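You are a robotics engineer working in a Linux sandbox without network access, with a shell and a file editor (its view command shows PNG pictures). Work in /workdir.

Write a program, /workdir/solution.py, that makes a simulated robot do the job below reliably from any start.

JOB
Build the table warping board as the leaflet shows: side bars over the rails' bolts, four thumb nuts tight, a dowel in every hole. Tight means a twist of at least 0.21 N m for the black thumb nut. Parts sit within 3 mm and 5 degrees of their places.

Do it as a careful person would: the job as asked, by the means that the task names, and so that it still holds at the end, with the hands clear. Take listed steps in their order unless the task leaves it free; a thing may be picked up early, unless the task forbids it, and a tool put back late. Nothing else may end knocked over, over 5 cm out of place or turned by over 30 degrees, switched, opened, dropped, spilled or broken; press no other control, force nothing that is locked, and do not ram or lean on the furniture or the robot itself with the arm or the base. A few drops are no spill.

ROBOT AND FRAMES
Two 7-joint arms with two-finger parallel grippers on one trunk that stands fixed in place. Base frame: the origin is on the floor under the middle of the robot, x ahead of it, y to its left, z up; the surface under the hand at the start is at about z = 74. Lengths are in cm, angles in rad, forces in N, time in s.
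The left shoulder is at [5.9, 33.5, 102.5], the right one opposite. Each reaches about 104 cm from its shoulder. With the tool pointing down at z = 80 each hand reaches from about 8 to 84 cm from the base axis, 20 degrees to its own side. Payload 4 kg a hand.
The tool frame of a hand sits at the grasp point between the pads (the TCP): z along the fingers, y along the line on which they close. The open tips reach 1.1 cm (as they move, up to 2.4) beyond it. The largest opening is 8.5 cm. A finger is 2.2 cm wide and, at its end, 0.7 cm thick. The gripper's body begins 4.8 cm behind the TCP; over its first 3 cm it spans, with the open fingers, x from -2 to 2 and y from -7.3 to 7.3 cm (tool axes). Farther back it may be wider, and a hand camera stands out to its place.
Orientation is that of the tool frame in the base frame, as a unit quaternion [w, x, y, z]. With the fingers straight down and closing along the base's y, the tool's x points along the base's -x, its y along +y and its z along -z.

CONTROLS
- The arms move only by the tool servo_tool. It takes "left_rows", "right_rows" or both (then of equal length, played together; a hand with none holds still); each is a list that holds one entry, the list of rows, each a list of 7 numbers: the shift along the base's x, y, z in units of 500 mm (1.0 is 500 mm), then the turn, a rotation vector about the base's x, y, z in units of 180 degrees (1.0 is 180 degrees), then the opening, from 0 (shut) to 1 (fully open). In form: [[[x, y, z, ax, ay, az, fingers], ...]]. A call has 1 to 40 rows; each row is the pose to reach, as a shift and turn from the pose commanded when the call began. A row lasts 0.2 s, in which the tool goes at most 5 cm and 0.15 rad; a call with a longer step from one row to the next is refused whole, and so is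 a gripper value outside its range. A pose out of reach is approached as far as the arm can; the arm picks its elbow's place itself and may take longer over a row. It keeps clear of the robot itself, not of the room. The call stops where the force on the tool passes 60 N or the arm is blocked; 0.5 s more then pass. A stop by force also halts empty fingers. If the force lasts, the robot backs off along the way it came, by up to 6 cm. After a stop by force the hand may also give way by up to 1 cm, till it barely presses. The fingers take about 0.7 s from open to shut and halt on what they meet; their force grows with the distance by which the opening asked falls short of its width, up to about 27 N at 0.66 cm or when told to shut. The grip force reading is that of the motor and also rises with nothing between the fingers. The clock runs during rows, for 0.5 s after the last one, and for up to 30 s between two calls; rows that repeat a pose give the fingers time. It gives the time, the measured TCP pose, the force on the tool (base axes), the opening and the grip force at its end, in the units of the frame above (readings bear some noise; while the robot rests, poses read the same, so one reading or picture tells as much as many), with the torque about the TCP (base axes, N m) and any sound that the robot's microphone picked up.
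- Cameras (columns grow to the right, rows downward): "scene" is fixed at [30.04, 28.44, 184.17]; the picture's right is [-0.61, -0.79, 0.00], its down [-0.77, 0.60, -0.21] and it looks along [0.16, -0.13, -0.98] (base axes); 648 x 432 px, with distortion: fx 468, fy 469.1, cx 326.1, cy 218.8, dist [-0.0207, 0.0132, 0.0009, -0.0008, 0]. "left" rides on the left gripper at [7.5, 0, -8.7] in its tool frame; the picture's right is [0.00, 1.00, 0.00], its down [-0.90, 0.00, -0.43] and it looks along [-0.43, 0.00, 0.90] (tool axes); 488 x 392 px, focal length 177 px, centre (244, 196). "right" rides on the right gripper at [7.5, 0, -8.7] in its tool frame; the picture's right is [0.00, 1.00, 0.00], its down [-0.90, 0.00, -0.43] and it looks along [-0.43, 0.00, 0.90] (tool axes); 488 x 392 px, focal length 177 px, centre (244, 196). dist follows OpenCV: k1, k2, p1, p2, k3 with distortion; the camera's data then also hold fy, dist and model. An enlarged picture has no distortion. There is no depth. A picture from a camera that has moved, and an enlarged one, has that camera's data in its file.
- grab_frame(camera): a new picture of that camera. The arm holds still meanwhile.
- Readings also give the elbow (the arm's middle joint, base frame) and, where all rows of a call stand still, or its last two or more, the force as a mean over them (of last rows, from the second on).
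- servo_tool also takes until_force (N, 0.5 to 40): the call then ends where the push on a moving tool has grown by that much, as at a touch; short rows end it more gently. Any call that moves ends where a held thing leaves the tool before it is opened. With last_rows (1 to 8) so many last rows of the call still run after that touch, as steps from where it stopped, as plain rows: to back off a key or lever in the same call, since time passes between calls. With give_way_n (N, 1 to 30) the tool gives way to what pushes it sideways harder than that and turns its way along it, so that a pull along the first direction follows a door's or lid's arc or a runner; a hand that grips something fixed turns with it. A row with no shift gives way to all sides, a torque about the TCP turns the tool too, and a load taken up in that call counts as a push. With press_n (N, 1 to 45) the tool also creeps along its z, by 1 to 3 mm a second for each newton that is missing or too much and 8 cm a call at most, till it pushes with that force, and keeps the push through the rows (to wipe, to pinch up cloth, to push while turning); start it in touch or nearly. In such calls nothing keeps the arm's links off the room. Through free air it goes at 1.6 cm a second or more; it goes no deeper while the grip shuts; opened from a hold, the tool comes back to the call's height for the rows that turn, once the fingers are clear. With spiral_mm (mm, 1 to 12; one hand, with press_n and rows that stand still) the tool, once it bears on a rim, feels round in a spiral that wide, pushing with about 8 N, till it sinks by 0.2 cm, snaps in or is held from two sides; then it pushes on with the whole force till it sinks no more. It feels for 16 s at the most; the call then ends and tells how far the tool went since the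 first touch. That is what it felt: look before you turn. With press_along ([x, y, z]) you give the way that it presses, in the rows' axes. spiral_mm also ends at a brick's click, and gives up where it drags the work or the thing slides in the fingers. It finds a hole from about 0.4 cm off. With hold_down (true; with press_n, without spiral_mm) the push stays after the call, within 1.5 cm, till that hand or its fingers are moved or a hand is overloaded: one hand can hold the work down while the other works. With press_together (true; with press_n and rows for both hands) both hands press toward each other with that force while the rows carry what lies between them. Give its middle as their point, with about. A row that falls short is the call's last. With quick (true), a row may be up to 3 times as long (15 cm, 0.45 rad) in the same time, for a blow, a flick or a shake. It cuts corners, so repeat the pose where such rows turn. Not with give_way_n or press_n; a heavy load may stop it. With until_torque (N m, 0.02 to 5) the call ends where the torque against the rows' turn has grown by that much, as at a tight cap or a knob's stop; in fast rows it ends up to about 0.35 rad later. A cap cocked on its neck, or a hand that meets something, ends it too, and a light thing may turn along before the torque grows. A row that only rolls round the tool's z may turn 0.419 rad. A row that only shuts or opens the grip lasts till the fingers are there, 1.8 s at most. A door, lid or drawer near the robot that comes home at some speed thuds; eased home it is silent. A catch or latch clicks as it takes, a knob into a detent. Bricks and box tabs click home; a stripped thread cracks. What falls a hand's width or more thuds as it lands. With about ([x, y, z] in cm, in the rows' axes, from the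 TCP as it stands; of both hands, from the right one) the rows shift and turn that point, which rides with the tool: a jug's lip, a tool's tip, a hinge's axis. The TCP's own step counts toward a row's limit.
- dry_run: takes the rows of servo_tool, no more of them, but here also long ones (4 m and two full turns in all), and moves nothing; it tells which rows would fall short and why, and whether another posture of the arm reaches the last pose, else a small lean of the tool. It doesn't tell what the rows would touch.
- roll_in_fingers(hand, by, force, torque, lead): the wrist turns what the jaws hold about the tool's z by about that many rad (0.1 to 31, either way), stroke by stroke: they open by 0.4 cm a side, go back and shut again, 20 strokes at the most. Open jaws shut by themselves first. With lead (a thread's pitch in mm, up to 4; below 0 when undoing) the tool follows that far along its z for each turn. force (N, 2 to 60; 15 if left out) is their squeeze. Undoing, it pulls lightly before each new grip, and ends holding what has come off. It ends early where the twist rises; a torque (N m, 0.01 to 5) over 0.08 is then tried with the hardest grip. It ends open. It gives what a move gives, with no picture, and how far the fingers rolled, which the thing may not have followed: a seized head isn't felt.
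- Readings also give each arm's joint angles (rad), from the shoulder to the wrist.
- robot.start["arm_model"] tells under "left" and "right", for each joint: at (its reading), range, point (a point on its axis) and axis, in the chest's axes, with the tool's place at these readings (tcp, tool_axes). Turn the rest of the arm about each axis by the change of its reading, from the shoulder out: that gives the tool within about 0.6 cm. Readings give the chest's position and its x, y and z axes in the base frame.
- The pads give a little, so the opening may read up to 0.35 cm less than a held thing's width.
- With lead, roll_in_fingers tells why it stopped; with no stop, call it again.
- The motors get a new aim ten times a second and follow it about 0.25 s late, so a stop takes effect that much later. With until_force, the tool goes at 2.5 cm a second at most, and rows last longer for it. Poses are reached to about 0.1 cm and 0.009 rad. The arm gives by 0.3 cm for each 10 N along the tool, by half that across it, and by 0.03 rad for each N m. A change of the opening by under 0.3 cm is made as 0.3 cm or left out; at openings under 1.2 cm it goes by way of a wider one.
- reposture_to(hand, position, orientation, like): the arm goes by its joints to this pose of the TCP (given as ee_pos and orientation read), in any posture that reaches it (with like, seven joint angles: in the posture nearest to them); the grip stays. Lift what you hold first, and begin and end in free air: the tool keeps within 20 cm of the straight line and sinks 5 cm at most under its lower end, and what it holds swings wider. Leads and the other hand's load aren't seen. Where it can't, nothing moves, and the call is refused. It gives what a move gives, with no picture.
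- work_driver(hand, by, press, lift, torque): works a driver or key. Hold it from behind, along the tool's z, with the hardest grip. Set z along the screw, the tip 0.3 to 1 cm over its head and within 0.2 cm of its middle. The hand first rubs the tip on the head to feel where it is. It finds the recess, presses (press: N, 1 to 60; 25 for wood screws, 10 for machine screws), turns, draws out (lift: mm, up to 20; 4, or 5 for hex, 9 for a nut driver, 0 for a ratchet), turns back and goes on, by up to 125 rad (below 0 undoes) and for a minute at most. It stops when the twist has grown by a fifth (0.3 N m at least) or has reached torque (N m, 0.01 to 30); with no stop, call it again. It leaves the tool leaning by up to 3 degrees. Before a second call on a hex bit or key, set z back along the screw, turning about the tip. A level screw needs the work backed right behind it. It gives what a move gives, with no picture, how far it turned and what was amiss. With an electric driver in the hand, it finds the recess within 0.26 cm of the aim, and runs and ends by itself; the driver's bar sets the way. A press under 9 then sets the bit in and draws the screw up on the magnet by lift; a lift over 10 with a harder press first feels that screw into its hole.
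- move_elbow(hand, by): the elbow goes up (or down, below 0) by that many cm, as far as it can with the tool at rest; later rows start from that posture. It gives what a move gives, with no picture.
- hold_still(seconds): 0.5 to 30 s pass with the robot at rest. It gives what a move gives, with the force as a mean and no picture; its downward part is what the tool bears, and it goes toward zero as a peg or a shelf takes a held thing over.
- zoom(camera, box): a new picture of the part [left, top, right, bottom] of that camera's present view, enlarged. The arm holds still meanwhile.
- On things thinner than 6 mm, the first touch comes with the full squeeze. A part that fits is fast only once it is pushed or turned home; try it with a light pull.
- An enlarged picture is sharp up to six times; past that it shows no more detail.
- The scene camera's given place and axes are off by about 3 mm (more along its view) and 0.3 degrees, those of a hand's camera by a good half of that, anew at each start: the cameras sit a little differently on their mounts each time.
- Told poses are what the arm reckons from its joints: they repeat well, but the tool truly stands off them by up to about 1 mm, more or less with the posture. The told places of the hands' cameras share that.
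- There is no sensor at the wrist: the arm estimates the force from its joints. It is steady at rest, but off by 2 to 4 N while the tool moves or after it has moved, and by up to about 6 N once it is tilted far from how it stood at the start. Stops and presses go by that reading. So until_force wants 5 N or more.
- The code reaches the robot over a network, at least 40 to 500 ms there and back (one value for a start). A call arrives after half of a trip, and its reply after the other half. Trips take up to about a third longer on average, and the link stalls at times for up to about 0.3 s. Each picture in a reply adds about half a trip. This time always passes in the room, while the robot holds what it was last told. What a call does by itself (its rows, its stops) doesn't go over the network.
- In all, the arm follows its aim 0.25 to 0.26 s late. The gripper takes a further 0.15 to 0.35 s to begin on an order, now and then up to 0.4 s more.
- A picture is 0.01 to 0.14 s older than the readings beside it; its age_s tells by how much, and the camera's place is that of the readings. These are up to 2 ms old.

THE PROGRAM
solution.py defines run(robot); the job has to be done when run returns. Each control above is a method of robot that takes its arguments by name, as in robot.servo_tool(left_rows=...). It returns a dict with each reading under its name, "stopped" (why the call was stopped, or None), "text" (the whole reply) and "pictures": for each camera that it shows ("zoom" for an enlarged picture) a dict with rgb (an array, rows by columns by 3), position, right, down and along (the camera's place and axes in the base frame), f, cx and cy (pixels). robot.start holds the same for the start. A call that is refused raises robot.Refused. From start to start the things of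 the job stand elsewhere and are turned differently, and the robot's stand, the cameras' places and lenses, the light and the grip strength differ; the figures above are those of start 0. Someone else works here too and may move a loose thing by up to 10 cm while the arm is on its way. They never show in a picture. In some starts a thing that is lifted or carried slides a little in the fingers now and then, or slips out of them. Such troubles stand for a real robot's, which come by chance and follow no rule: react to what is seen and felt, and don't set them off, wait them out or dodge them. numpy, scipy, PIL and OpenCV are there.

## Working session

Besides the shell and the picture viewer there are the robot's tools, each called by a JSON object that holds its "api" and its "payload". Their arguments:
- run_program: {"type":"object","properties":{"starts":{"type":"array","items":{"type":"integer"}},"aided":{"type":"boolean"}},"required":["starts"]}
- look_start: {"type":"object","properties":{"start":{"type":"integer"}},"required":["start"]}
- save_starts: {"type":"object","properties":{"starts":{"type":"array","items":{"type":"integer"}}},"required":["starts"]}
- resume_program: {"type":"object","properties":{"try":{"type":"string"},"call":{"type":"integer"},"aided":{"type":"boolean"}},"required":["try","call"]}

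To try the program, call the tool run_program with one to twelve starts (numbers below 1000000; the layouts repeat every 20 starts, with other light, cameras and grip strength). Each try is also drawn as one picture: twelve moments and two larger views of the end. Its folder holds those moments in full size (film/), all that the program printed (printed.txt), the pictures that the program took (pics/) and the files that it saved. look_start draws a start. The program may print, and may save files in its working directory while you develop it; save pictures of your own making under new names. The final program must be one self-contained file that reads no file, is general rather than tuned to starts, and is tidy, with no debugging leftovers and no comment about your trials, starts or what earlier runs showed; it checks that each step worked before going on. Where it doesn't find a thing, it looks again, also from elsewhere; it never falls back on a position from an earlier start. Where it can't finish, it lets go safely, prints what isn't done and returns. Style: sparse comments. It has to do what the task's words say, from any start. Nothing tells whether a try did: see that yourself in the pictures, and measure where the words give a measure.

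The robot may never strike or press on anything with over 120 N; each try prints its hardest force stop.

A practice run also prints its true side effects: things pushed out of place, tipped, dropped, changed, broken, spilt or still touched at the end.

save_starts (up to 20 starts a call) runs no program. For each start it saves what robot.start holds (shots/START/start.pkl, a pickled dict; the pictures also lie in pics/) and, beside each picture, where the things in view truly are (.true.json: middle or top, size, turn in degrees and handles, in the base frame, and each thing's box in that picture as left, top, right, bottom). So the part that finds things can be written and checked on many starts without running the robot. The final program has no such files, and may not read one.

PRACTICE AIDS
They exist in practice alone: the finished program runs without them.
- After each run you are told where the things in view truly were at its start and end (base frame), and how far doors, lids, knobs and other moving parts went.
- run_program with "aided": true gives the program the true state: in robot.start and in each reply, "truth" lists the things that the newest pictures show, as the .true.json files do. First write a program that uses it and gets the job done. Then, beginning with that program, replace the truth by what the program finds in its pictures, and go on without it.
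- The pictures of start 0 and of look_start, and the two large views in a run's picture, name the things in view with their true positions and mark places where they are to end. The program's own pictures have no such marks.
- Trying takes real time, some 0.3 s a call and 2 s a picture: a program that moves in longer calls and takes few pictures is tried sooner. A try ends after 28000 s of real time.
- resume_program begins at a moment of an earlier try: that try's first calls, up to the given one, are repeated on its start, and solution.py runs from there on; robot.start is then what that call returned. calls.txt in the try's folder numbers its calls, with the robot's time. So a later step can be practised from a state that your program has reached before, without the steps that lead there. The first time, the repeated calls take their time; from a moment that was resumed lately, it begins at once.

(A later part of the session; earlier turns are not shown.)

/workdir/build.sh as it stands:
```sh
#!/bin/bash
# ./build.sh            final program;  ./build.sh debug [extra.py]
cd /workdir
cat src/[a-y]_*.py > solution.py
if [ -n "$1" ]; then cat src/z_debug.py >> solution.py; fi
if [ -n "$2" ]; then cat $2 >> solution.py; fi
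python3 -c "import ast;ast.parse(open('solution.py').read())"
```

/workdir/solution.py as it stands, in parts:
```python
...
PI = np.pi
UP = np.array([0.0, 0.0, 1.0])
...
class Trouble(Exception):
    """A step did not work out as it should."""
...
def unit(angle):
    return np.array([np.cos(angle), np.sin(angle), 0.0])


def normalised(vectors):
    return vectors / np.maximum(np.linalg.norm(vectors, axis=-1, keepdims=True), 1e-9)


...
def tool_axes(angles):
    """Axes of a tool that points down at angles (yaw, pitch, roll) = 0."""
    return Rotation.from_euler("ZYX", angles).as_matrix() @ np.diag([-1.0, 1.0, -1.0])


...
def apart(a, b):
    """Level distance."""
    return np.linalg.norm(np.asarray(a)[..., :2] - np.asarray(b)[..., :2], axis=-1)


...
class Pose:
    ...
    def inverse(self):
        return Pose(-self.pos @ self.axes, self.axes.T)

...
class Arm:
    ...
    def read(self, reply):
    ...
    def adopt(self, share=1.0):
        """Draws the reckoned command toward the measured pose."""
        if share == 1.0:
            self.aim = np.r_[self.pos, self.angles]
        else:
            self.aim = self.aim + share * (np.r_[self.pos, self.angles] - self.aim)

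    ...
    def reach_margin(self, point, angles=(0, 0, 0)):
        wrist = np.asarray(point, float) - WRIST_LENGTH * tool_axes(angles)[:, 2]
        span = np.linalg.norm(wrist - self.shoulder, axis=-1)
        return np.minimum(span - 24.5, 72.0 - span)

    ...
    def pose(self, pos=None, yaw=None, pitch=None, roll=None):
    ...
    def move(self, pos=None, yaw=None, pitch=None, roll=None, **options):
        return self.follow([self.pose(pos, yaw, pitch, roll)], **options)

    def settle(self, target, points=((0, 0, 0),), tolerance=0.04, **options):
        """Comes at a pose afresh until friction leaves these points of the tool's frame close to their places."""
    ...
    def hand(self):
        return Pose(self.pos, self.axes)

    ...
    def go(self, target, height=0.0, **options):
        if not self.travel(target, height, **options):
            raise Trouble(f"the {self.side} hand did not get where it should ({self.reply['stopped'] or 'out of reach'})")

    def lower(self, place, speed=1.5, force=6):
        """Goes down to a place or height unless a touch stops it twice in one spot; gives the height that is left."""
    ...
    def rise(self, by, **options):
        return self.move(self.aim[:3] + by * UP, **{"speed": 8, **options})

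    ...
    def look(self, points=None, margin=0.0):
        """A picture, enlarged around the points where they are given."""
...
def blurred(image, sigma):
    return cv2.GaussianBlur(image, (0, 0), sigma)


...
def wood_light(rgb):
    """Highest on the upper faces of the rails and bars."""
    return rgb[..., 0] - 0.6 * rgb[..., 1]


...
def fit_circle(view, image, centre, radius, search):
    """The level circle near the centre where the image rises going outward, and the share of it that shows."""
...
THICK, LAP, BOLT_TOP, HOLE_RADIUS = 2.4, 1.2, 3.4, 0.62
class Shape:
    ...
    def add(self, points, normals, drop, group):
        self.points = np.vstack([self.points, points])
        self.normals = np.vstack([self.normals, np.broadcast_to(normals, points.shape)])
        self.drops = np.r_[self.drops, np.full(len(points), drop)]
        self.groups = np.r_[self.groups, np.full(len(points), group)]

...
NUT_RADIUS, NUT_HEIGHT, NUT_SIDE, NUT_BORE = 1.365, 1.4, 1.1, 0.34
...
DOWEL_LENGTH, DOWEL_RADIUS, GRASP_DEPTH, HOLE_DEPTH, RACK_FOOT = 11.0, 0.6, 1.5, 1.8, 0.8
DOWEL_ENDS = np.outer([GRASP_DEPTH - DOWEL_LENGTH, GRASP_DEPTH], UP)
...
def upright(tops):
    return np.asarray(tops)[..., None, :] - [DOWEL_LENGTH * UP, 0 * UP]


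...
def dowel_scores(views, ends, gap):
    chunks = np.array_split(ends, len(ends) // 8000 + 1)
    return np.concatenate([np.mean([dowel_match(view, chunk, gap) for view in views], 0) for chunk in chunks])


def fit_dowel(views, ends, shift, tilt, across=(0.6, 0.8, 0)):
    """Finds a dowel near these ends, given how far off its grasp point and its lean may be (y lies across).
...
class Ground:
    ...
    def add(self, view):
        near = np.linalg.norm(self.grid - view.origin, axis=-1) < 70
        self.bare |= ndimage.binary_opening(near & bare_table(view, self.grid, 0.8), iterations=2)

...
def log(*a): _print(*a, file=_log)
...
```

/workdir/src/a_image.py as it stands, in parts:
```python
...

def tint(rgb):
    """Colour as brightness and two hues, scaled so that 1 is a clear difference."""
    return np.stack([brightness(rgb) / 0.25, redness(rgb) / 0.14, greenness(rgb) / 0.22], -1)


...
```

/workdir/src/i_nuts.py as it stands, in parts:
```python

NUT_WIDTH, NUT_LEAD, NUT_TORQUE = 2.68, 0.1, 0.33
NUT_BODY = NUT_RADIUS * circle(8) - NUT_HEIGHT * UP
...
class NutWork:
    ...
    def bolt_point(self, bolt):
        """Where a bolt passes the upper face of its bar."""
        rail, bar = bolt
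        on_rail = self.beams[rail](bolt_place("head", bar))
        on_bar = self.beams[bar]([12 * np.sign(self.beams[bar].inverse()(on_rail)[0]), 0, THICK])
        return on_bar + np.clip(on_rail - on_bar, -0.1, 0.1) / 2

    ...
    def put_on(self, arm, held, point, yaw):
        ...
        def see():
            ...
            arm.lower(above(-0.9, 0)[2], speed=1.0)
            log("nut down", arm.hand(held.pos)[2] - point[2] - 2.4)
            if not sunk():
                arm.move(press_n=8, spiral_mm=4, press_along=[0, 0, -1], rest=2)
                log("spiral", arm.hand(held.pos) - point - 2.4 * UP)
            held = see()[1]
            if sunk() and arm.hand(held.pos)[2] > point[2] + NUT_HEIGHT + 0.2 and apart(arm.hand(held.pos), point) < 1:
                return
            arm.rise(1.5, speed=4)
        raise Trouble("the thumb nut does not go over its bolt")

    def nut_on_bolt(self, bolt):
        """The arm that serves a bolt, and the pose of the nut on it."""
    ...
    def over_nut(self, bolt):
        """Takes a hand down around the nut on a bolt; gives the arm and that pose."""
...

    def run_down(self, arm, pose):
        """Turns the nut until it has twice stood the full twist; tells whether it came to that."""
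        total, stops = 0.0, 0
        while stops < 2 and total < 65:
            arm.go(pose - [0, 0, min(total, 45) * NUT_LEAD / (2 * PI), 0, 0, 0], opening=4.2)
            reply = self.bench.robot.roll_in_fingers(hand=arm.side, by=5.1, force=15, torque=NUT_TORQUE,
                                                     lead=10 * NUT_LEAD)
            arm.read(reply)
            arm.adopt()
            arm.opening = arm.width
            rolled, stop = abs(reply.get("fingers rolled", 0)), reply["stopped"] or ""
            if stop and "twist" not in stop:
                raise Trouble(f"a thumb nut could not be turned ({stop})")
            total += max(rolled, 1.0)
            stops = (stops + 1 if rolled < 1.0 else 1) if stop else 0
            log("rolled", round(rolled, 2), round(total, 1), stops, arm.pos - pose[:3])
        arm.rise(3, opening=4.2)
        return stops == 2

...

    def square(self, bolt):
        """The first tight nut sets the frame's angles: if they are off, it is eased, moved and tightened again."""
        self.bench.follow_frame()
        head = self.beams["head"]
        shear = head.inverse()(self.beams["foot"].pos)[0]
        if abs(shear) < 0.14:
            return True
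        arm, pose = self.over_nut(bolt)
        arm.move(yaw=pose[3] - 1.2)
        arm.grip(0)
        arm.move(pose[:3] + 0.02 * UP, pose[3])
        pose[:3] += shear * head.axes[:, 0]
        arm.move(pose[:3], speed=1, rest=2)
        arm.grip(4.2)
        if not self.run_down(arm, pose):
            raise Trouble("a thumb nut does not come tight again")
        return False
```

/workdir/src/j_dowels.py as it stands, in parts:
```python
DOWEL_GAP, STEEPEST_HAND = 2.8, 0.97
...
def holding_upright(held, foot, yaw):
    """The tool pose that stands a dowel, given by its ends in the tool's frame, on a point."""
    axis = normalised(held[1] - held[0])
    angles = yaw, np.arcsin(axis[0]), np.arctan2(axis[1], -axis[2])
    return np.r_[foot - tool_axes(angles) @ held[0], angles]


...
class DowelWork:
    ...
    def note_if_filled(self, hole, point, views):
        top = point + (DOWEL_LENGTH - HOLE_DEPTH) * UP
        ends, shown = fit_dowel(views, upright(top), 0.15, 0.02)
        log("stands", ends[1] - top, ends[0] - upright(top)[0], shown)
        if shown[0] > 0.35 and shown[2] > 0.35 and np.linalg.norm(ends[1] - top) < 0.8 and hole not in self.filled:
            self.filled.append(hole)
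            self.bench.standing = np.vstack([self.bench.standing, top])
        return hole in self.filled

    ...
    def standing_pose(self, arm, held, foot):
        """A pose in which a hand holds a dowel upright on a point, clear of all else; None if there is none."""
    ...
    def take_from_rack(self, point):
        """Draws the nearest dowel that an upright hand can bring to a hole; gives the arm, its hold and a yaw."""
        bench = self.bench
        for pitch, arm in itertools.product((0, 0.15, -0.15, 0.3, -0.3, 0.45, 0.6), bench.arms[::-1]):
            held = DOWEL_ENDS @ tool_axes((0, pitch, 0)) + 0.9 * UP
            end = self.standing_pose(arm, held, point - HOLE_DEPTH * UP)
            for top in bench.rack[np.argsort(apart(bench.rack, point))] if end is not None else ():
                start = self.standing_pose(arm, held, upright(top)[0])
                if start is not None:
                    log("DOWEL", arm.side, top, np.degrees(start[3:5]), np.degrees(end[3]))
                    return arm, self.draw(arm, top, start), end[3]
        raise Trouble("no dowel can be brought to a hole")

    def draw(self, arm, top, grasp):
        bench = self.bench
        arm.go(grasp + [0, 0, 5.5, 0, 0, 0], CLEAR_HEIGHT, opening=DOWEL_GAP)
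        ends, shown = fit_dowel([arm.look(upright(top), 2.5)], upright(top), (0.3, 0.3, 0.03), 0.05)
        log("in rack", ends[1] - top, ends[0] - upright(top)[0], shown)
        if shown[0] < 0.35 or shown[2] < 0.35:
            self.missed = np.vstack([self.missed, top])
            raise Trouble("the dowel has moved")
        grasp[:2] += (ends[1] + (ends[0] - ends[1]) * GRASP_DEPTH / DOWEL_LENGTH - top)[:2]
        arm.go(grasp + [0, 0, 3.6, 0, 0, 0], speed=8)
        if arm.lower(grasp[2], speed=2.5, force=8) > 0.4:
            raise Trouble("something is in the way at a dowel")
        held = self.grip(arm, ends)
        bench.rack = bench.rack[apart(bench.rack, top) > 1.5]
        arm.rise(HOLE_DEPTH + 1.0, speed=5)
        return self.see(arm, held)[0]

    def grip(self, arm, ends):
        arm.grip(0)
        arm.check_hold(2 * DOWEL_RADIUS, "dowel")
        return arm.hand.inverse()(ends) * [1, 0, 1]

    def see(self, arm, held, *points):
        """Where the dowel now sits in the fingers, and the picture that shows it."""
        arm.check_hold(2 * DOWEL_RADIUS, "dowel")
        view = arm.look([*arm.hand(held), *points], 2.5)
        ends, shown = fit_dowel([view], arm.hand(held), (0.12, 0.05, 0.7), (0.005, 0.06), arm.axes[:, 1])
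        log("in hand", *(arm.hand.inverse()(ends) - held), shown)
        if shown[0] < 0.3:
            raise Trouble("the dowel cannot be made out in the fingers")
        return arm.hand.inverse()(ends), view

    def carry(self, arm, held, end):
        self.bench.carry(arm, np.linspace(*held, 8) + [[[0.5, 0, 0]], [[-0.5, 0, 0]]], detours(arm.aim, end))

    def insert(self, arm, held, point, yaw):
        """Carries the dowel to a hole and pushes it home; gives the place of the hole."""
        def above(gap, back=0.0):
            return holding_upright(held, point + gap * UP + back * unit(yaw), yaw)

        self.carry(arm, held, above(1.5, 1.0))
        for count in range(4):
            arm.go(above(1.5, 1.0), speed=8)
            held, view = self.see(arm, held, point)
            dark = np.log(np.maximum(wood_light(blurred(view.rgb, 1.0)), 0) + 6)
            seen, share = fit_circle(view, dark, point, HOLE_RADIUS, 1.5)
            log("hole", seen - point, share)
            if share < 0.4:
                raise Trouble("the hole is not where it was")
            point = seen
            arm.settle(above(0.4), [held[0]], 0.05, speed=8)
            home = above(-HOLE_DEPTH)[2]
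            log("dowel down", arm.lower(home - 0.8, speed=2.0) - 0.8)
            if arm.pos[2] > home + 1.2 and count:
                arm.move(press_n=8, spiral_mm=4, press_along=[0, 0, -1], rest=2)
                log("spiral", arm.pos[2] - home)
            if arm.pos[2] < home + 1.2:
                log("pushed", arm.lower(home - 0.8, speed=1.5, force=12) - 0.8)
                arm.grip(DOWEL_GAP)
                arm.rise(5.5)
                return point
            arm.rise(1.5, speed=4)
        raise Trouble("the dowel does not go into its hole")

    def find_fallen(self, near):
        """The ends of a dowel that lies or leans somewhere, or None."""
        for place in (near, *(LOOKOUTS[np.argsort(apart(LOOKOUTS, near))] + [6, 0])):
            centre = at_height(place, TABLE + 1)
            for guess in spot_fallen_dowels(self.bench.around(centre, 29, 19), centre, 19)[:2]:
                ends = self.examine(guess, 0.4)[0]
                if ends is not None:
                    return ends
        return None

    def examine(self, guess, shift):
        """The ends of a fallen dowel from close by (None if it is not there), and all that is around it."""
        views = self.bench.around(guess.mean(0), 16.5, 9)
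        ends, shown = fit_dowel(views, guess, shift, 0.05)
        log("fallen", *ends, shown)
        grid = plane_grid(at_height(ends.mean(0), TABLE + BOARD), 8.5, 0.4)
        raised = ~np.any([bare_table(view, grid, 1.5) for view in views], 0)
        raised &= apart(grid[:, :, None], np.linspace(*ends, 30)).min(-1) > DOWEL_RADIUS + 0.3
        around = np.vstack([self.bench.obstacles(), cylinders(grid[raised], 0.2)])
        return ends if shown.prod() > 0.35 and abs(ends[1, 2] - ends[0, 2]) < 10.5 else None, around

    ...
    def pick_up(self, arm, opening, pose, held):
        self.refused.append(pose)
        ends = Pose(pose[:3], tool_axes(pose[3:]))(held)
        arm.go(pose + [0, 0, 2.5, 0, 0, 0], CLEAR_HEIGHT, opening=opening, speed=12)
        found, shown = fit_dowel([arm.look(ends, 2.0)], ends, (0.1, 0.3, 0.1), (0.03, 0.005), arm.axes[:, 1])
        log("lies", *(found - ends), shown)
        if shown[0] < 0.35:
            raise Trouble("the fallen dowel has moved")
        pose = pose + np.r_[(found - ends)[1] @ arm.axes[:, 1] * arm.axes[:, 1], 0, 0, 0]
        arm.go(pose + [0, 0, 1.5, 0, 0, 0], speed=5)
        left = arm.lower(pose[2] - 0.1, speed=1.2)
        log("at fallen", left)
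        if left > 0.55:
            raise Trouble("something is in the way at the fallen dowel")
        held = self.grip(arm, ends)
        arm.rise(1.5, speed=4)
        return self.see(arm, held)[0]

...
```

```bash
cd /workdir && python3 - <<'EOF'
import re
p='src/j_dowels.py'; s=open(p).read()
def rep(a,b):
    global s
    assert s.count(a)==1,(a,s.count(a))
    s=s.replace(a,b)
rep("if shown[0] > 0.35 and shown[2] > 0.35 and np.linalg.norm(ends[1] - top) < 0.8 and hole not in self.filled:",
    "if shown[0] > 0.6 and shown[2] > 0.35 and np.linalg.norm(ends[1] - top) < 0.6 and hole not in self.filled:")
rep("held = DOWEL_ENDS @ tool_axes((0, pitch, 0)) + 0.9 * UP","held = upright(GRASP_DEPTH * UP, DOWEL_LENGTH) @ tool_axes((0, pitch, 0)) + 0.9 * UP")
rep("start = self.standing_pose(arm, held, upright(top)[0])","start = self.standing_pose(arm, held, top - DOWEL_LENGTH * UP)")
rep('''        ends, shown = fit_dowel([arm.look(upright(top), 2.5)], upright(top), (0.3, 0.3, 0.03), 0.05)
        log("in rack", ends[1] - top, ends[0] - upright(top)[0], shown)
        if shown[0] < 0.35 or shown[2] < 0.35:
''','''        views = [arm.look(upright(top), 2.5)]
        ends, shown = fit_dowel(views, upright(top), (0.3, 0.3, 0.03), 0.05, pale=True)
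        log("in rack", ends[1] - top, ends[0] - upright(top)[0], shown, dowel_scores(views, ends[None], 0.12, False)[0])
        if max(shown[0], dowel_scores(views, ends[None], 0.12, False)[0, 0]) < 0.3 or shown[2] < 0.5:
''')
rep("grasp[:2] += (ends[1] + (ends[0] - ends[1]) * GRASP_DEPTH / DOWEL_LENGTH - top)[:2]","grasp[:2] += (ends[1] - top)[:2]")
rep('''        held = self.grip(arm, ends)
        bench.rack = bench.rack[apart(bench.rack, top) > 1.5]
        arm.rise(HOLE_DEPTH + 1.0, speed=5)
        return self.see(arm, held)[0]
''','''        held = self.grip(arm, upright(ends[1], DOWEL_LENGTH))
        bench.rack = bench.rack[apart(bench.rack, top) > 1.5]
        arm.rise(HOLE_DEPTH + 1.0, speed=5)
        return held
''')
a=s.index("    def see(self"); b=s.index("    def carry(self")
s=s[:a]+'''    def see(self, arm, held):
        """Where the dowel now sits in the fingers."""
        views = [arm.look(arm.hand(held), 2.5)]
        ends, shown = fit_dowel(views, arm.hand(held), (0.12, 0.05, 0.6), (0.005, 0.06), arm.axes[:, 1])
        log("in hand", *(arm.hand.inverse()(ends) - held), shown)
        if shown[0] < 0.45:
            raise Trouble("the dowel cannot be made out in the fingers")
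        return arm.hand.inverse()(ends)

'''+s[b:]
a=s.index("    def insert(self"); b=s.index("    def find_fallen(self")
s=s[:a]+'''    def insert(self, arm, held, point, yaw):
        """Carries the dowel to a hole and pushes it home; gives the place of the hole."""
        def above(gap, aside=0.0):
            return holding_upright(held, point + gap * UP + aside, yaw)

        inward = normalised(self.beams["head"]([0, -12, THICK]) - point)
        for count in range(4):
            # The dowel shows best against the bare table inside the frame.
            poses = [above(0, distance * inward) for distance in (7, 5, 0)]
            self.carry(arm, held, max(poses, key=lambda pose: min(arm.reach_margin(pose[:3], pose[3:]), 0.5)))
            held = self.see(arm, held)
            self.carry(arm, held, above(1.5, unit(yaw)))
            arm.go(above(1.5, unit(yaw)), speed=8)
            view = arm.look(point, 3.0)
            dark = np.log(np.maximum(wood_light(blurred(view.rgb, 1.0)), 0) + 6)
            seen, share = fit_circle(view, dark, point, HOLE_RADIUS, 1.5)
            log("hole", seen - point, share)
            if share < 0.4:
                raise Trouble("the hole is not where it was")
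            point = seen
            arm.settle(above(0.4), [held[0]], 0.05, speed=8)
            home = above(-HOLE_DEPTH)[2]
            arm.lower(home - 0.8, speed=2.0)
            log("dowel down", arm.pos[2] - home)
            if arm.pos[2] > home + 1.2 and count:
                arm.move(press_n=8, spiral_mm=4, press_along=[0, 0, -1], rest=2)
                log("spiral", arm.pos[2] - home)
            if arm.pos[2] < home + 1.2:
                arm.lower(home - 0.8, speed=1.5, force=12)
                log("pushed", arm.pos[2] - home)
                arm.grip(DOWEL_GAP)
                arm.rise(5.5)
                return point
            arm.rise(1.5, speed=4)
        raise Trouble("the dowel does not go into its hole")

'''+s[b:]
rep("ends, shown = fit_dowel(views, guess, shift, 0.05)","ends, shown = fit_dowel(views, guess, shift, 0.05, pale=True)")
rep("found, shown = fit_dowel([arm.look(ends, 2.0)], ends, (0.1, 0.3, 0.1), (0.03, 0.005), arm.axes[:, 1])",
    "found, shown = fit_dowel([arm.look(ends, 2.0)], ends, (0.1, 0.3, 0.1), (0.03, 0.005), arm.axes[:, 1], True)")
rep('''        arm.rise(1.5, speed=4)
        return self.see(arm, held)[0]
''','''        arm.rise(1.5, speed=4)
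        return held
''')
open(p,'w').write(s)

p='src/i_nuts.py'; s=open(p).read()
rep("NUT_WIDTH, NUT_LEAD, NUT_TORQUE = 2.68, 0.1, 0.33","NUT_WIDTH, NUT_LEAD, NUT_TURNS = 2.68, 0.1, 42.0\nNUT_TORQUES = (0.33, 0.29, 0.26)")
a=s.index("    def run_down(self"); b=s.index("    def square(self")
s=s[:a]+'''    def run_down(self, arm, pose, slack):
        """Turns a nut with at most this slack until it has twice stood the twist; gives how often it did."""
        total, stops, slips = 0.0, 0, 0
        while stops < 2 and slips < 6:
            arm.go(pose - [0, 0, min(total, slack) * NUT_LEAD / (2 * PI), 0, 0, 0], opening=4.2)
            reply = self.bench.robot.roll_in_fingers(hand=arm.side, by=5.1, force=15, lead=10 * NUT_LEAD,
                                                     torque=NUT_TORQUES[min(slips, 2)])
            arm.read(reply)
            arm.adopt()
            arm.opening = arm.width
            stop = reply["stopped"] or ""
            if stop and "twist" not in stop:
                raise Trouble(f"a thumb nut could not be turned ({stop})")
            total += abs(reply.get("fingers rolled", 0)) if stop else 5.1
            # A weak grip slips round a tight nut before the full twist is reached.
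            slips += not stop and (stops > 0 or total > slack)
            stops += bool(stop)
            log("rolled", reply.get("fingers rolled"), round(total, 1), stops, slips, arm.pos - pose[:3])
        arm.rise(3, opening=4.2)
        return stops

    def tighten(self, bolt):
        stops = self.run_down(*self.over_nut(bolt), NUT_TURNS)
        if stops:
            self.threaded.add(bolt)
        down = self.nut_on_bolt(bolt)[1].pos[2] < self.bolt_point(bolt)[2] + NUT_HEIGHT + 0.33
        if down:
            self.threaded.add(bolt)
        if bolt not in self.threaded:
            self.brought.discard(bolt)
        if stops < 2 or not down:
            raise Trouble("a thumb nut does not come tight")

'''+s[b:]
rep("if not self.run_down(arm, pose):","if self.run_down(arm, pose, 3.0) < 2:")
open(p,'w').write(s)
EOF
grep -n "DOWEL_ENDS\|DOWEL_SKIN\|paleness" src/*.py; ./build.sh d && python3 -c "import ast;ast.parse(open('solution.py').read())"; for s in 11 12 15; do grep -n "STATE\|^DOWEL" runs/028_start$s/log.txt | head -9 | cut -c1-100; done
```

```text
src/a_image.py:25:def paleness(rgb):
212:STATE 156
241:STATE 180
320:STATE 235
470:STATE 340
549:STATE 392
629:STATE 445
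732:STATE 517
733:DOWEL left [48.37 -5.83 85.8 ] [137.28   0.  ] 176.51678529485852
924:STATE 673
153:STATE 111
182:STATE 135
293:STATE 212
373:STATE 265
453:STATE 318
540:STATE 377
541:DOWEL left [ 50.56 -14.91  85.8 ] [132.54   0.  ] 166.19491994171514
604:STATE 423
825:STATE 608
183:STATE 134
213:STATE 159
297:STATE 215
350:STATE 252
431:STATE 306
512:STATE 359
605:STATE 424
606:DOWEL left [48.56 -5.92 85.8 ] [137.4   0. ] 179.41709883211672
641:STATE 451
```

```bash
cd /workdir && python3 - <<'EOF'
p='src/a_image.py'; s=open(p).read()
a=s.index("def paleness"); b=s.index("def tint(")
s=s[:a]+s[b:]
open(p,'w').write(s)
EOF
./build.sh d
```

```text
(no output)
```

{"api": "run_program", "payload": {"starts": [11,12,15,16], "aided": true}}

```text
start 11: the program ran to its end; ended at 1965 s after 717 calls; force stops 0; side effects: none; picture: runs/029_start11/film.png
truly, at the start (base frame, cm): head rail middle [50.0, 16.6, 75.7], turned -91.0 degrees; foot rail middle [36.7, 46.0, 76.3], turned -8.0 degrees; side bar middle [37.7, 53.0, 75.8], turned -98.0 degrees; side bar middle [35.9, 60.8, 75.8], turned 81.0 degrees; birch dowel middle [39.5, -5.7, 80.3], turned -90.0 degrees; birch dowel middle [39.5, -10.2, 80.3], turned -90.0 degrees; birch dowel middle [39.5, -14.7, 80.3], turned -90.0 degrees; birch dowel middle [39.5, -19.2, 80.3], turned -90.0 degrees; birch dowel middle [44.0, -5.7, 80.3], turned -90.0 degrees; birch dowel middle [44.0, -10.2, 80.3], turned -90.0 degrees; birch dowel middle [44.0, -14.7, 80.3], turned -90.0 degrees; birch dowel middle [44.0, -19.2, 80.3], turned -90.0 degrees; birch dowel middle [48.5, -5.7, 80.3], turned -90.0 degrees; birch dowel middle [48.5, -10.2, 80.3], turned -90.0 degrees; birch dowel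 middle [48.5, -14.7, 80.3], turned -90.0 degrees; birch dowel middle [48.5, -19.2, 80.3], turned -90.0 degrees
truly, at the end (base frame, cm): head rail middle [54.6, 19.4, 75.7], turned -90.0 degrees; foot rail middle [30.7, 19.4, 75.7], turned -90.0 degrees; side bar middle [42.6, 3.4, 75.2], turned -90.0 degrees; side bar middle [42.7, 35.4, 75.2], turned 90.0 degrees; birch dowel middle [54.6, 19.4, 80.1], turned -56.0 degrees; birch dowel middle [30.6, 11.4, 80.1], turned -63.0 degrees; birch dowel middle [40.5, 35.4, 80.1], turned -32.0 degrees; birch dowel middle [40.4, 3.4, 80.1], turned -65.0 degrees; birch dowel middle [54.6, 24.4, 80.1], turned -54.0 degrees; birch dowel middle [44.9, 35.4, 80.1], turned -38.0 degrees; birch dowel middle [44.8, 3.4, 80.1], turned -67.0 degrees; birch dowel middle [54.6, 29.4, 80.1], turned -53.0 degrees; birch dowel middle [49.3, 35.5, 80.1], turned -42.0 degrees; birch dowel middle [36.0, 3.4, 80.1], turned -63.0 degrees; birch dowel middle [49.2, 3.4, 80.1], turned -67.0 degrees; black thumb nut middle [54.7, 35.4, 77.1], turned 67.0 degrees

start 12: the program ran to its end; ended at 1735 s after 637 calls; force stops 0; side effects: none; picture: runs/029_start12/film.png
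truly, at the start (base frame, cm): head rail middle [55.4, 12.7, 75.7], turned -94.0 degrees; foot rail middle [43.3, 37.2, 76.3], turned -4.0 degrees; side bar middle [43.8, 44.2, 75.8], turned -94.0 degrees; side bar middle [44.3, 51.1, 75.8], turned -94.0 degrees; birch dowel middle [46.0, -14.9, 80.3], turned -90.0 degrees; birch dowel middle [46.0, -19.4, 80.3], turned -90.0 degrees; birch dowel middle [46.0, -23.9, 80.3], turned -90.0 degrees; birch dowel middle [46.0, -28.4, 80.3], turned -90.0 degrees; birch dowel middle [50.5, -14.9, 80.3], turned -90.0 degrees; birch dowel middle [50.5, -19.4, 80.3], turned -90.0 degrees; birch dowel middle [50.5, -23.9, 80.3], turned -90.0 degrees; birch dowel middle [50.5, -28.4, 80.3], turned -90.0 degrees; birch dowel middle [55.0, -15.0, 80.3], turned -90.0 degrees; birch dowel middle [55.0, -19.5, 80.3], turned -90.0 degrees; birch dowel middle [55.0, -24.0, 80.3], turned -90.0 degrees; birch dowel middle [55.0, -28.5, 80.3], turned -90.0 degrees
truly, at the end (base frame, cm): head rail middle [55.5, 11.7, 75.7], turned -90.0 degrees; foot rail middle [31.5, 11.6, 75.7], turned -90.0 degrees; side bar middle [43.4, -4.4, 75.2], turned -90.0 degrees; side bar middle [43.6, 27.6, 75.2], turned -90.0 degrees; birch dowel middle [55.5, 16.7, 80.1], turned -58.0 degrees; birch dowel middle [31.4, 3.5, 80.1], turned -54.0 degrees; birch dowel middle [45.8, 27.6, 80.1], turned -46.0 degrees; birch dowel middle [45.6, -4.4, 80.1], turned -61.0 degrees; birch dowel middle [55.5, 21.6, 80.1], turned -56.0 degrees; birch dowel middle [37.0, 27.6, 80.1], turned -44.0 degrees; birch dowel middle [50.2, 27.7, 80.1], turned -46.0 degrees; birch dowel middle [41.2, -4.4, 80.1], turned -58.0 degrees; birch dowel middle [55.5, 11.6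, 80.1], turned -68.0 degrees; birch dowel middle [41.4, 27.6, 80.1], turned -46.0 degrees; birch dowel middle [50.0, -4.4, 80.1], turned -68.0 degrees; birch dowel middle [36.8, -4.4, 80.1], turned -53.0 degrees

start 15: the program ran to its end; ended at 1890 s after 690 calls; force stops 0; side effects: none; picture: runs/029_start15/film.png
truly, at the start (base frame, cm): head rail middle [49.1, 22.1, 75.7], turned -93.0 degrees; foot rail middle [44.7, 49.0, 76.3], turned 2.0 degrees; side bar middle [44.4, 56.0, 75.8], turned -88.0 degrees; side bar middle [44.2, 63.0, 75.8], turned -88.0 degrees; birch dowel middle [39.5, -5.7, 80.3], turned -90.0 degrees; birch dowel middle [39.5, -10.2, 80.3], turned -90.0 degrees; birch dowel middle [39.5, -14.7, 80.3], turned -90.0 degrees; birch dowel middle [39.5, -19.2, 80.3], turned -90.0 degrees; birch dowel middle [44.0, -5.7, 80.3], turned -90.0 degrees; birch dowel middle [44.0, -10.2, 80.3], turned -90.0 degrees; birch dowel middle [44.0, -14.7, 80.3], turned -90.0 degrees; birch dowel middle [44.0, -19.2, 80.3], turned -90.0 degrees; birch dowel middle [48.5, -5.7, 80.3], turned -90.0 degrees; birch dowel middle [48.5, -10.2, 80.3], turned -90.0 degrees; birch dowel middle [48.5, -14.7, 80.3], turned -90.0 degrees; birch dowel middle [48.5, -19.2, 80.3], turned -90.0 degrees
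truly, at the end (base frame, cm): head rail middle [54.0, 22.1, 75.7], turned -90.0 degrees; foot rail middle [30.1, 21.9, 75.7], turned -90.0 degrees; side bar middle [42.1, 6.0, 75.2], turned -90.0 degrees; side bar middle [41.9, 38.0, 75.2], turned -89.0 degrees; birch dowel middle [53.9, 22.1, 80.1], turned -54.0 degrees; birch dowel middle [30.1, 13.9, 80.1], turned -62.0 degrees; birch dowel middle [35.5, 6.0, 80.1], turned -67.0 degrees; birch dowel middle [39.9, 6.0, 80.1], turned -64.0 degrees; birch dowel middle [53.9, 27.1, 80.1], turned -52.0 degrees; birch dowel middle [35.3, 37.9, 80.1], turned -32.0 degrees; birch dowel middle [44.2, 38.0, 80.1], turned -32.0 degrees; birch dowel middle [44.3, 6.0, 80.1], turned -64.0 degrees; birch dowel middle [53.9, 32.1, 80.1], turned -49.0 degrees; birch dowel middle [39.7, 37.9, 80.1], turned -37.0 degrees; birch dowel middle [48.5, 38.0, 80.1], turned -35.0 degrees; birch dowel middle [48.7, 6.1, 80.1], turned -58.0 degrees

start 16: the program ran to its end; ended at 1339 s after 455 calls; force stops 0; side effects: none; picture: runs/029_start16/film.png
truly, at the start (base frame, cm): head rail middle [49.3, 16.8, 75.7], turned -88.0 degrees; foot rail middle [38.9, 41.7, 76.3], turned 1.0 degrees; side bar middle [38.7, 48.7, 75.8], turned -89.0 degrees; side bar middle [38.5, 55.7, 75.8], turned -89.0 degrees; birch dowel middle [39.5, -10.7, 80.3], turned -90.0 degrees; birch dowel middle [39.5, -15.2, 80.3], turned -90.0 degrees; birch dowel middle [39.5, -19.7, 80.3], turned -90.0 degrees; birch dowel middle [39.5, -24.2, 80.3], turned -90.0 degrees; birch dowel middle [44.0, -10.7, 80.3], turned -90.0 degrees; birch dowel middle [44.0, -15.2, 80.3], turned -90.0 degrees; birch dowel middle [44.0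, -19.7, 80.3], turned -90.0 degrees; birch dowel middle [44.0, -24.2, 80.3], turned -90.0 degrees; birch dowel middle [48.5, -10.7, 80.3], turned -90.0 degrees; birch dowel middle [48.5, -15.2, 80.3], turned -90.0 degrees; birch dowel middle [48.5, -19.7, 80.3], turned -90.0 degrees; birch dowel middle [48.5, -24.2, 80.3], turned -90.0 degrees
truly, at the end (base frame, cm): head rail middle [49.5, 16.6, 75.7], turned -89.0 degrees; foot rail middle [25.6, 16.3, 75.7], turned -89.0 degrees; side bar middle [37.7, 0.5, 75.2], turned -89.0 degrees; side bar middle [37.4, 32.5, 75.2], turned -89.0 degrees; birch dowel middle [39.5, -10.7, 80.3], turned -90.0 degrees; birch dowel middle [39.5, -24.2, 80.3], turned -90.0 degrees; black thumb nut middle [49.3, 32.6, 77.1], turned 80.0 degrees; black thumb nut middle [25.5, 32.3, 77.7], turned 26.0 degrees; black thumb nut middle [25.8, 0.3, 77.1], turned 178.0 degrees; black thumb nut middle [49.7, 0.6, 77.1], turned -36.0 degrees; rail board middle [38.7, 48.7, 74.3], turned -89.0 degrees; blue towel middle [54.0, 71.6, 76.6], its own corners [[48.4, 63.0, 74.9], [51.7, 68.5, 74.1], [57.5, 80.0, 74.1], [48.0, 68.0, 75.4]], 16% lying open
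Not done: the thumb nuts, the dowels (the right arm cannot get out of the way).
Not done: clearing the hands away (the right arm cannot get out of the way).
```

```bash
cd /workdir; tail -32 runs/029_start16/log.txt | cut -c1-260; grep -h "^rolled" runs/029_start16/log.txt | awk '$3>36' ; for s in 11 12 15; do echo == $s; grep -E "TROUBLE|^in hand \[.*\] \[|^stands|^hole|^dowel down|^in rack|spiral" runs/029_start$s/log.txt | cut -c1-120 | awk '/TROUBLE/||/stands/||/spiral/||/in hand/' ; done
```

```text
  [1307] r [20.38 27.77 98.98] [281.1   0.8   0.5] F [ 0.7 -1.1 -1.7] M [0.18, 0.02, 0.15] w 4.25 j [ 1.   1.3 -2.   0.8 -1.4 -2.1  3.1]  right hand out of reach, approached as far as the arm can: row 1 (row 1: joint 6, 7 at its end (1 is at the shoulder); sho
TROUBLE the right arm cannot get out of the way
  [1310] r [ 28.8  -17.3  104.87] [218.3   0.3  -0. ] F [ 0.5  0.1 -0.1] M [-0.2, -0.01, 0.0] w 4.25 j [-0.4  0.9 -2.1  1.9 -2.4 -1.8  2. ] 
  [1314] r [ 34.02 -44.88 107.97] [179.9  -0.1  -0.1] F [ 0.4 -0.6  0.9] M [0.0, -0.12, 0.05] w 4.25 j [-1.4  0.8 -2.1  1.7 -2.4 -1.8  2.5] 
  [1316] l [ 31.93  27.72 107.97] [180.1   0.2  -0.2] F [-0.3  1.7 -0.7] M [-0.56, 0.02, -0.02] w 8.53 j [-0.1 -0.1 -0.2  1.8 -0.   1.4 -0.2] 
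  view 152
  view 153
  view 154
  view 155
nut? [24.42 32.54 75.8 ] 1.9631721
STATE 443
  [1319] l [ 34.03  16.43 103.49] [180.7   0.1   0. ] F [-0.4  1.8  1.4] M [-0.44, -0.05, -0.1] w 8.53 j [ 0.1  0.1 -0.4  1.8  0.   1.2 -0.6] 
  view 156
frame True [49.5, 16.57, 74.1] -89.51 ('foot', [0.11, -23.86], -0.07) ('right', [15.98, -11.92], 0.29) ('left', [-15.93, -11.92], 0.44)
  [1324] l [ 32.09  59.95 108.02] [180.    0.1   0.2] F [-1.1 -0.3  1.3] M [-0.17, -0.13, -0.15] w 8.53 j [-0.6  0.2  0.3  1.6 -0.   1.4  0.9] 
  [1328] r [27.25  2.95 98.5 ] [228.5  -0.1  -0.3] F [-0.4  0.   1. ] M [-0.06, -0.09, 0.06] w 8.53 j [ 0.2  0.7 -1.4  1.7 -2.4 -1.4  2.3] 
  [1331] r [24.02 27.08 93.85] [253.   -0.1  -0.1] F [-0.4 -1.2 -0.3] M [0.06, -0.05, -0.08] w 8.53 j [ 0.9  1.1 -1.2  0.9 -2.2 -1.6  2.7] 
  view 157
nut 1 [25.53 32.33 78.56] 0.91
  [1333] r [17.36 25.48 93.69] [253.   -0.2   0. ] F [ 1.2 -1.1  1.6] M [-0.07, 0.18, 0.19] w 8.53 j [ 1.   1.  -1.2  1.  -2.2 -1.6  2.5]  right hand out of reach, approached as far as the arm can: row 3 (row 3: the arm would meet the other arm; short by 1.5 c
  view 158
nut 2 [25.51 32.32 78.51] 0.028 0.9
on bolt [0.02 0.09 2.01]
  [1336] r [20.78 28.37 92.29] [282.5  -0.2  -0.1] F [ 0.1 -0.5 -0.9] M [0.01, -0.03, 0.05] w 4.15 j [ 1.   1.3 -1.7  0.9 -1.7 -1.9  3.1]  right hand out of reach, approached as far as the arm can: row 5 (row 5: joint 7 at its end (1 is at the shoulder); short
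TROUBLE the right hand did not get where it should (out of reach)
  [1337] r [20.84 28.29 93.51] [282.5  -0.2  -0.1] F [-0.1 -0.7 -0.4] M [0.01, -0.01, -0.19] w 4.15 j [ 1.   1.3 -1.8  0.8 -1.6 -1.9  3.1]  right hand out of reach, approached as far as the arm can: row 1 (row 1: joint 7 at its end (1 is at the shoulder); shor
TROUBLE the right arm cannot get out of the way
  [1338] r [20.96 28.25 94.17] [282.   -0.2  -0.1] F [-0.6 -1.2 -1.4] M [-0.01, 0.0, -0.05] w 4.15 j [ 1.   1.3 -1.8  0.8 -1.6 -1.9  3.1]  right hand out of reach, approached as far as the arm can: row 1 (row 1: joint 7 at its end (1 is at the shoulder); short
TROUBLE the right arm cannot get out of the way
>> Not done: the thumb nuts, the dowels (the right arm cannot get out of the way).
  [1339] r [21.01 28.14 94.73] [281.4   0.2  -0.1] F [-0.4 -1.3 -1.4] M [0.08, -0.11, -0.06] w 4.15 j [ 1.   1.3 -1.8  0.8 -1.6 -1.9  3.1]  right hand out of reach, approached as far as the arm can: row 1 (row 1: joint 7 at its end (1 is at the shoulder); shor
>> Not done: clearing the hands away (the right arm cannot get out of the way).
rolled 2.007 37.7 1 0 [ 0.03  0.03 -0.58]
rolled 0.384 38.1 2 0 [-0.08 -0.05 -0.57]
rolled 2.688 38.4 1 0 [-0.   -0.02 -0.59]
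rolled 5.096 43.5 1 1 [-0.07  0.07 -0.53]
rolled 5.096 48.6 1 2 [ 0.08  0.07 -0.62]
rolled 0.209 48.8 2 2 [ 0.02  0.01 -0.64]
rolled 2.339 38.0 1 0 [ 0.    0.03 -0.53]
rolled 0.035 38.1 2 0 [ 0.01  0.02 -0.56]
== 11
spiral -0.10270386759223982
TROUBLE the thumb nut does not go over its bolt
in hand [-0.1   0.01  0.14] [-0.08  0.05  0.14] [1.   0.95 0.96]
stands [ 0.01  0.01 -0.02] [-0.    0.02 -0.02] [0.98 0.93 0.97]
in hand [-0.08  0.03  0.18] [-0.07  0.04  0.18] [1.   0.97 0.97]
stands [-0.01  0.03 -0.01] [-0.01  0.05 -0.01] [0.98 0.87 0.96]
in hand [-0.1   0.03  0.15] [-0.11  0.04  0.15] [0.99 0.96 0.94]
stands [ 0.04 -0.03  0.03] [ 0.01 -0.01  0.03] [0.95 0.85 0.96]
in hand [ 0.06  0.02 -0.12] [ 0.17  0.04 -0.12] [1.   0.84 0.83]
stands [0.04 0.   0.17] [ 0.03 -0.01  0.17] [0.94 0.54 0.94]
in hand [-0.09  0.    0.23] [-0.09  0.05  0.23] [0.99 0.93 0.8 ]
stands [-0.05  0.01 -0.15] [ 0.09  0.03 -0.15] [1.   0.49 0.86]
in hand [-0.17  0.02  0.52] [-0.01  0.01  0.52] [1.   0.93 0.72]
stands [-0.06 -0.03 -0.08] [ 0.11 -0.01 -0.08] [1.   0.57 0.77]
in hand [-0.11  0.    0.13] [-0.11  0.06  0.13] [1.   0.76 0.74]
stands [-0.05  0.   -0.07] [ 0.13  0.03 -0.06] [1.   0.47 0.8 ]
in hand [-0.05 -0.    0.13] [-0.05  0.06  0.13] [1.   0.73 0.88]
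stands [ 0.01 -0.03  0.1 ] [0.15 0.01 0.1 ] [1.   0.44 0.86]
in hand [ 0.12 -0.02 -0.07] [ 0.18  0.05 -0.07] [1.   0.87 0.93]
stands [0.01 0.03 0.17] [0.06 0.14 0.17] [0.99 0.34 0.95]
in hand [ 0.1  -0.02 -0.08] [ 0.15  0.05 -0.08] [1.   0.93 0.83]
stands [ 0.04 -0.03  0.11] [0.12 0.09 0.11] [0.99 0.34 0.97]
in hand [ 0.15 -0.03 -0.03] [ 0.15  0.04 -0.03] [1.   0.91 0.66]
stands [0.09 0.   0.21] [0.17 0.12 0.21] [0.98 0.38 0.97]
in hand [ 0.08 -0.02 -0.13] [ 0.17  0.04 -0.13] [1.   0.9  0.84]
stands [0.06 0.   0.22] [0.13 0.1  0.22] [0.98 0.36 0.96]
== 12
in hand [ 0.12 -0.04 -0.07] [ 0.16 -0.04 -0.07] [0.99 0.94 0.97]
stands [ 0.02 -0.02  0.07] [ 0.14 -0.06  0.07] [0.97 0.31 0.97]
in hand [ 0.08 -0.01 -0.08] [ 0.14 -0.04 -0.08] [0.99 0.95 0.97]
stands [0.03 0.04 0.05] [ 0.17 -0.02  0.05] [0.92 0.3  0.97]
in hand [ 0.03 -0.07 -0.05] [ 0.07 -0.04 -0.05] [1.   0.9  0.97]
stands [-0.02 -0.03 -0.01] [ 0.12  0.08 -0.  ] [0.97 0.56 0.97]
in hand [ 0.04 -0.01 -0.01] [ 0.06 -0.05 -0.01] [1.   0.89 0.66]
stands [-0.06 -0.03  0.03] [0.09 0.15 0.03] [0.93 0.44 0.97]
in hand [ 0.04 -0.02 -0.05] [ 0.08 -0.05 -0.05] [1.   0.82 0.65]
stands [-0.01 -0.02 -0.03] [ 0.08  0.1  -0.03] [0.95 0.39 0.59]
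in hand [ 0.04 -0.01 -0.01] [ 0.04 -0.04 -0.01] [1.   0.84 0.94]
stands [-0.04 -0.06 -0.03] [ 0.08  0.07 -0.02] [0.99 0.45 0.95]
in hand [ 0.04  0.02 -0.03] [ 0.03 -0.05 -0.03] [1.   0.82 0.93]
stands [-0.04 -0.08 -0.  ] [ 0.07  0.02 -0.  ] [0.99 0.5  0.95]
in hand [ 0.07 -0.06 -0.16] [ 0.17 -0.03 -0.15] [1.   0.9  0.89]
stands [0.   0.   0.09] [ 0.1  -0.01  0.09] [1.   0.4  0.86]
in hand [ 0.04  0.01 -0.02] [ 0.02 -0.04 -0.02] [1.   0.94 0.95]
stands [-0.01 -0.01  0.  ] [0.12 0.06 0.01] [0.96 0.47 0.96]
in hand [ 0.05 -0.   -0.04] [ 0.06 -0.06 -0.04] [1.   0.94 0.76]
stands [-0.05 -0.03 -0.  ] [ 0.1   0.07 -0.  ] [0.95 0.48 0.96]
in hand [ 0.05 -0.02 -0.03] [ 0.04 -0.05 -0.03] [1.   0.93 0.8 ]
stands [-0.04 -0.01 -0.03] [ 0.11  0.1  -0.03] [1.   0.44 0.96]
in hand [ 0.08  0.   -0.03] [ 0.05 -0.04 -0.03] [1.   0.9  0.76]
stands [-0.02 -0.01  0.01] [0.1  0.09 0.01] [1.   0.46 0.96]
== 15
spiral -0.25034973420468987
spiral [-0.03  0.03  0.07]
TROUBLE the thumb nut does not go over its bolt
in hand [ 0.02 -0.04 -0.1 ] [ 0.11  0.   -0.1 ] [1.   0.94 0.96]
stands [0.02 0.06 0.09] [-0.    0.05  0.09] [0.91 0.78 0.96]
in hand [ 0.03 -0.02 -0.08] [ 0.11  0.   -0.08] [1.   0.94 0.96]
stands [0.02 0.01 0.1 ] [0.03 0.   0.1 ] [0.94 0.81 0.96]
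in hand [ 0.05 -0.03 -0.01] [ 0.08 -0.01 -0.01] [1.   0.94 0.8 ]
stands [0.01 0.01 0.1 ] [0.  0.  0.1] [0.94 0.79 0.97]
in hand [ 0.06  0.01 -0.1 ] [ 0.12  0.06 -0.1 ] [1.   0.84 0.7 ]
stands [-0.01 -0.04  0.06] [0.08 0.18 0.07] [0.93 0.47 0.95]
in hand [ 0.06 -0.05 -0.05] [ 0.12 -0.01 -0.05] [1.   0.73 0.93]
stands [-0.03  0.01  0.03] [0.12 0.02 0.03] [0.99 0.54 0.86]
in hand [ 0.04 -0.06  0.01] [ 0.03 -0.01  0.01] [1.   0.75 0.66]
stands [-0.06 -0.01  0.  ] [0.12 0.01 0.  ] [1.   0.49 0.73]
in hand [-0.41 -0.   -0.38] [-0.16 -0.01 -0.38] [1.   0.92 0.68]
stands [ 0.   -0.02  0.01] [ 0.11 -0.01  0.01] [0.99 0.37 0.56]
in hand [ 0.02 -0.01  0.02] [-0.13  0.03  0.02] [0.99 0.94 0.77]
stands [-0.08 -0.02 -0.06] [ 0.1  -0.   -0.06] [0.97 0.41 0.57]
in hand [ 0.07 -0.01 -0.08] [ 0.11  0.07 -0.08] [1.   0.8  0.91]
stands [ 0.01 -0.02  0.1 ] [0.08 0.12 0.1 ] [0.97 0.5  0.97]
in hand [ 0.08  0.   -0.19] [ 0.2   0.07 -0.19] [1.   0.76 0.58]
stands [ 0.03 -0.02  0.09] [0.1  0.09 0.09] [0.97 0.47 0.97]
in hand [ 0.07  0.02 -0.09] [ 0.1   0.07 -0.09] [1.   0.82 0.75]
stands [ 0.03 -0.08  0.1 ] [0.13 0.05 0.1 ] [0.97 0.49 0.97]
in hand [0.1  0.01 0.03] [0.13 0.07 0.03] [0.99 0.84 0.58]
stands [ 0.01 -0.04  0.1 ] [0.11 0.1  0.1 ] [0.95 0.33 0.96]
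```

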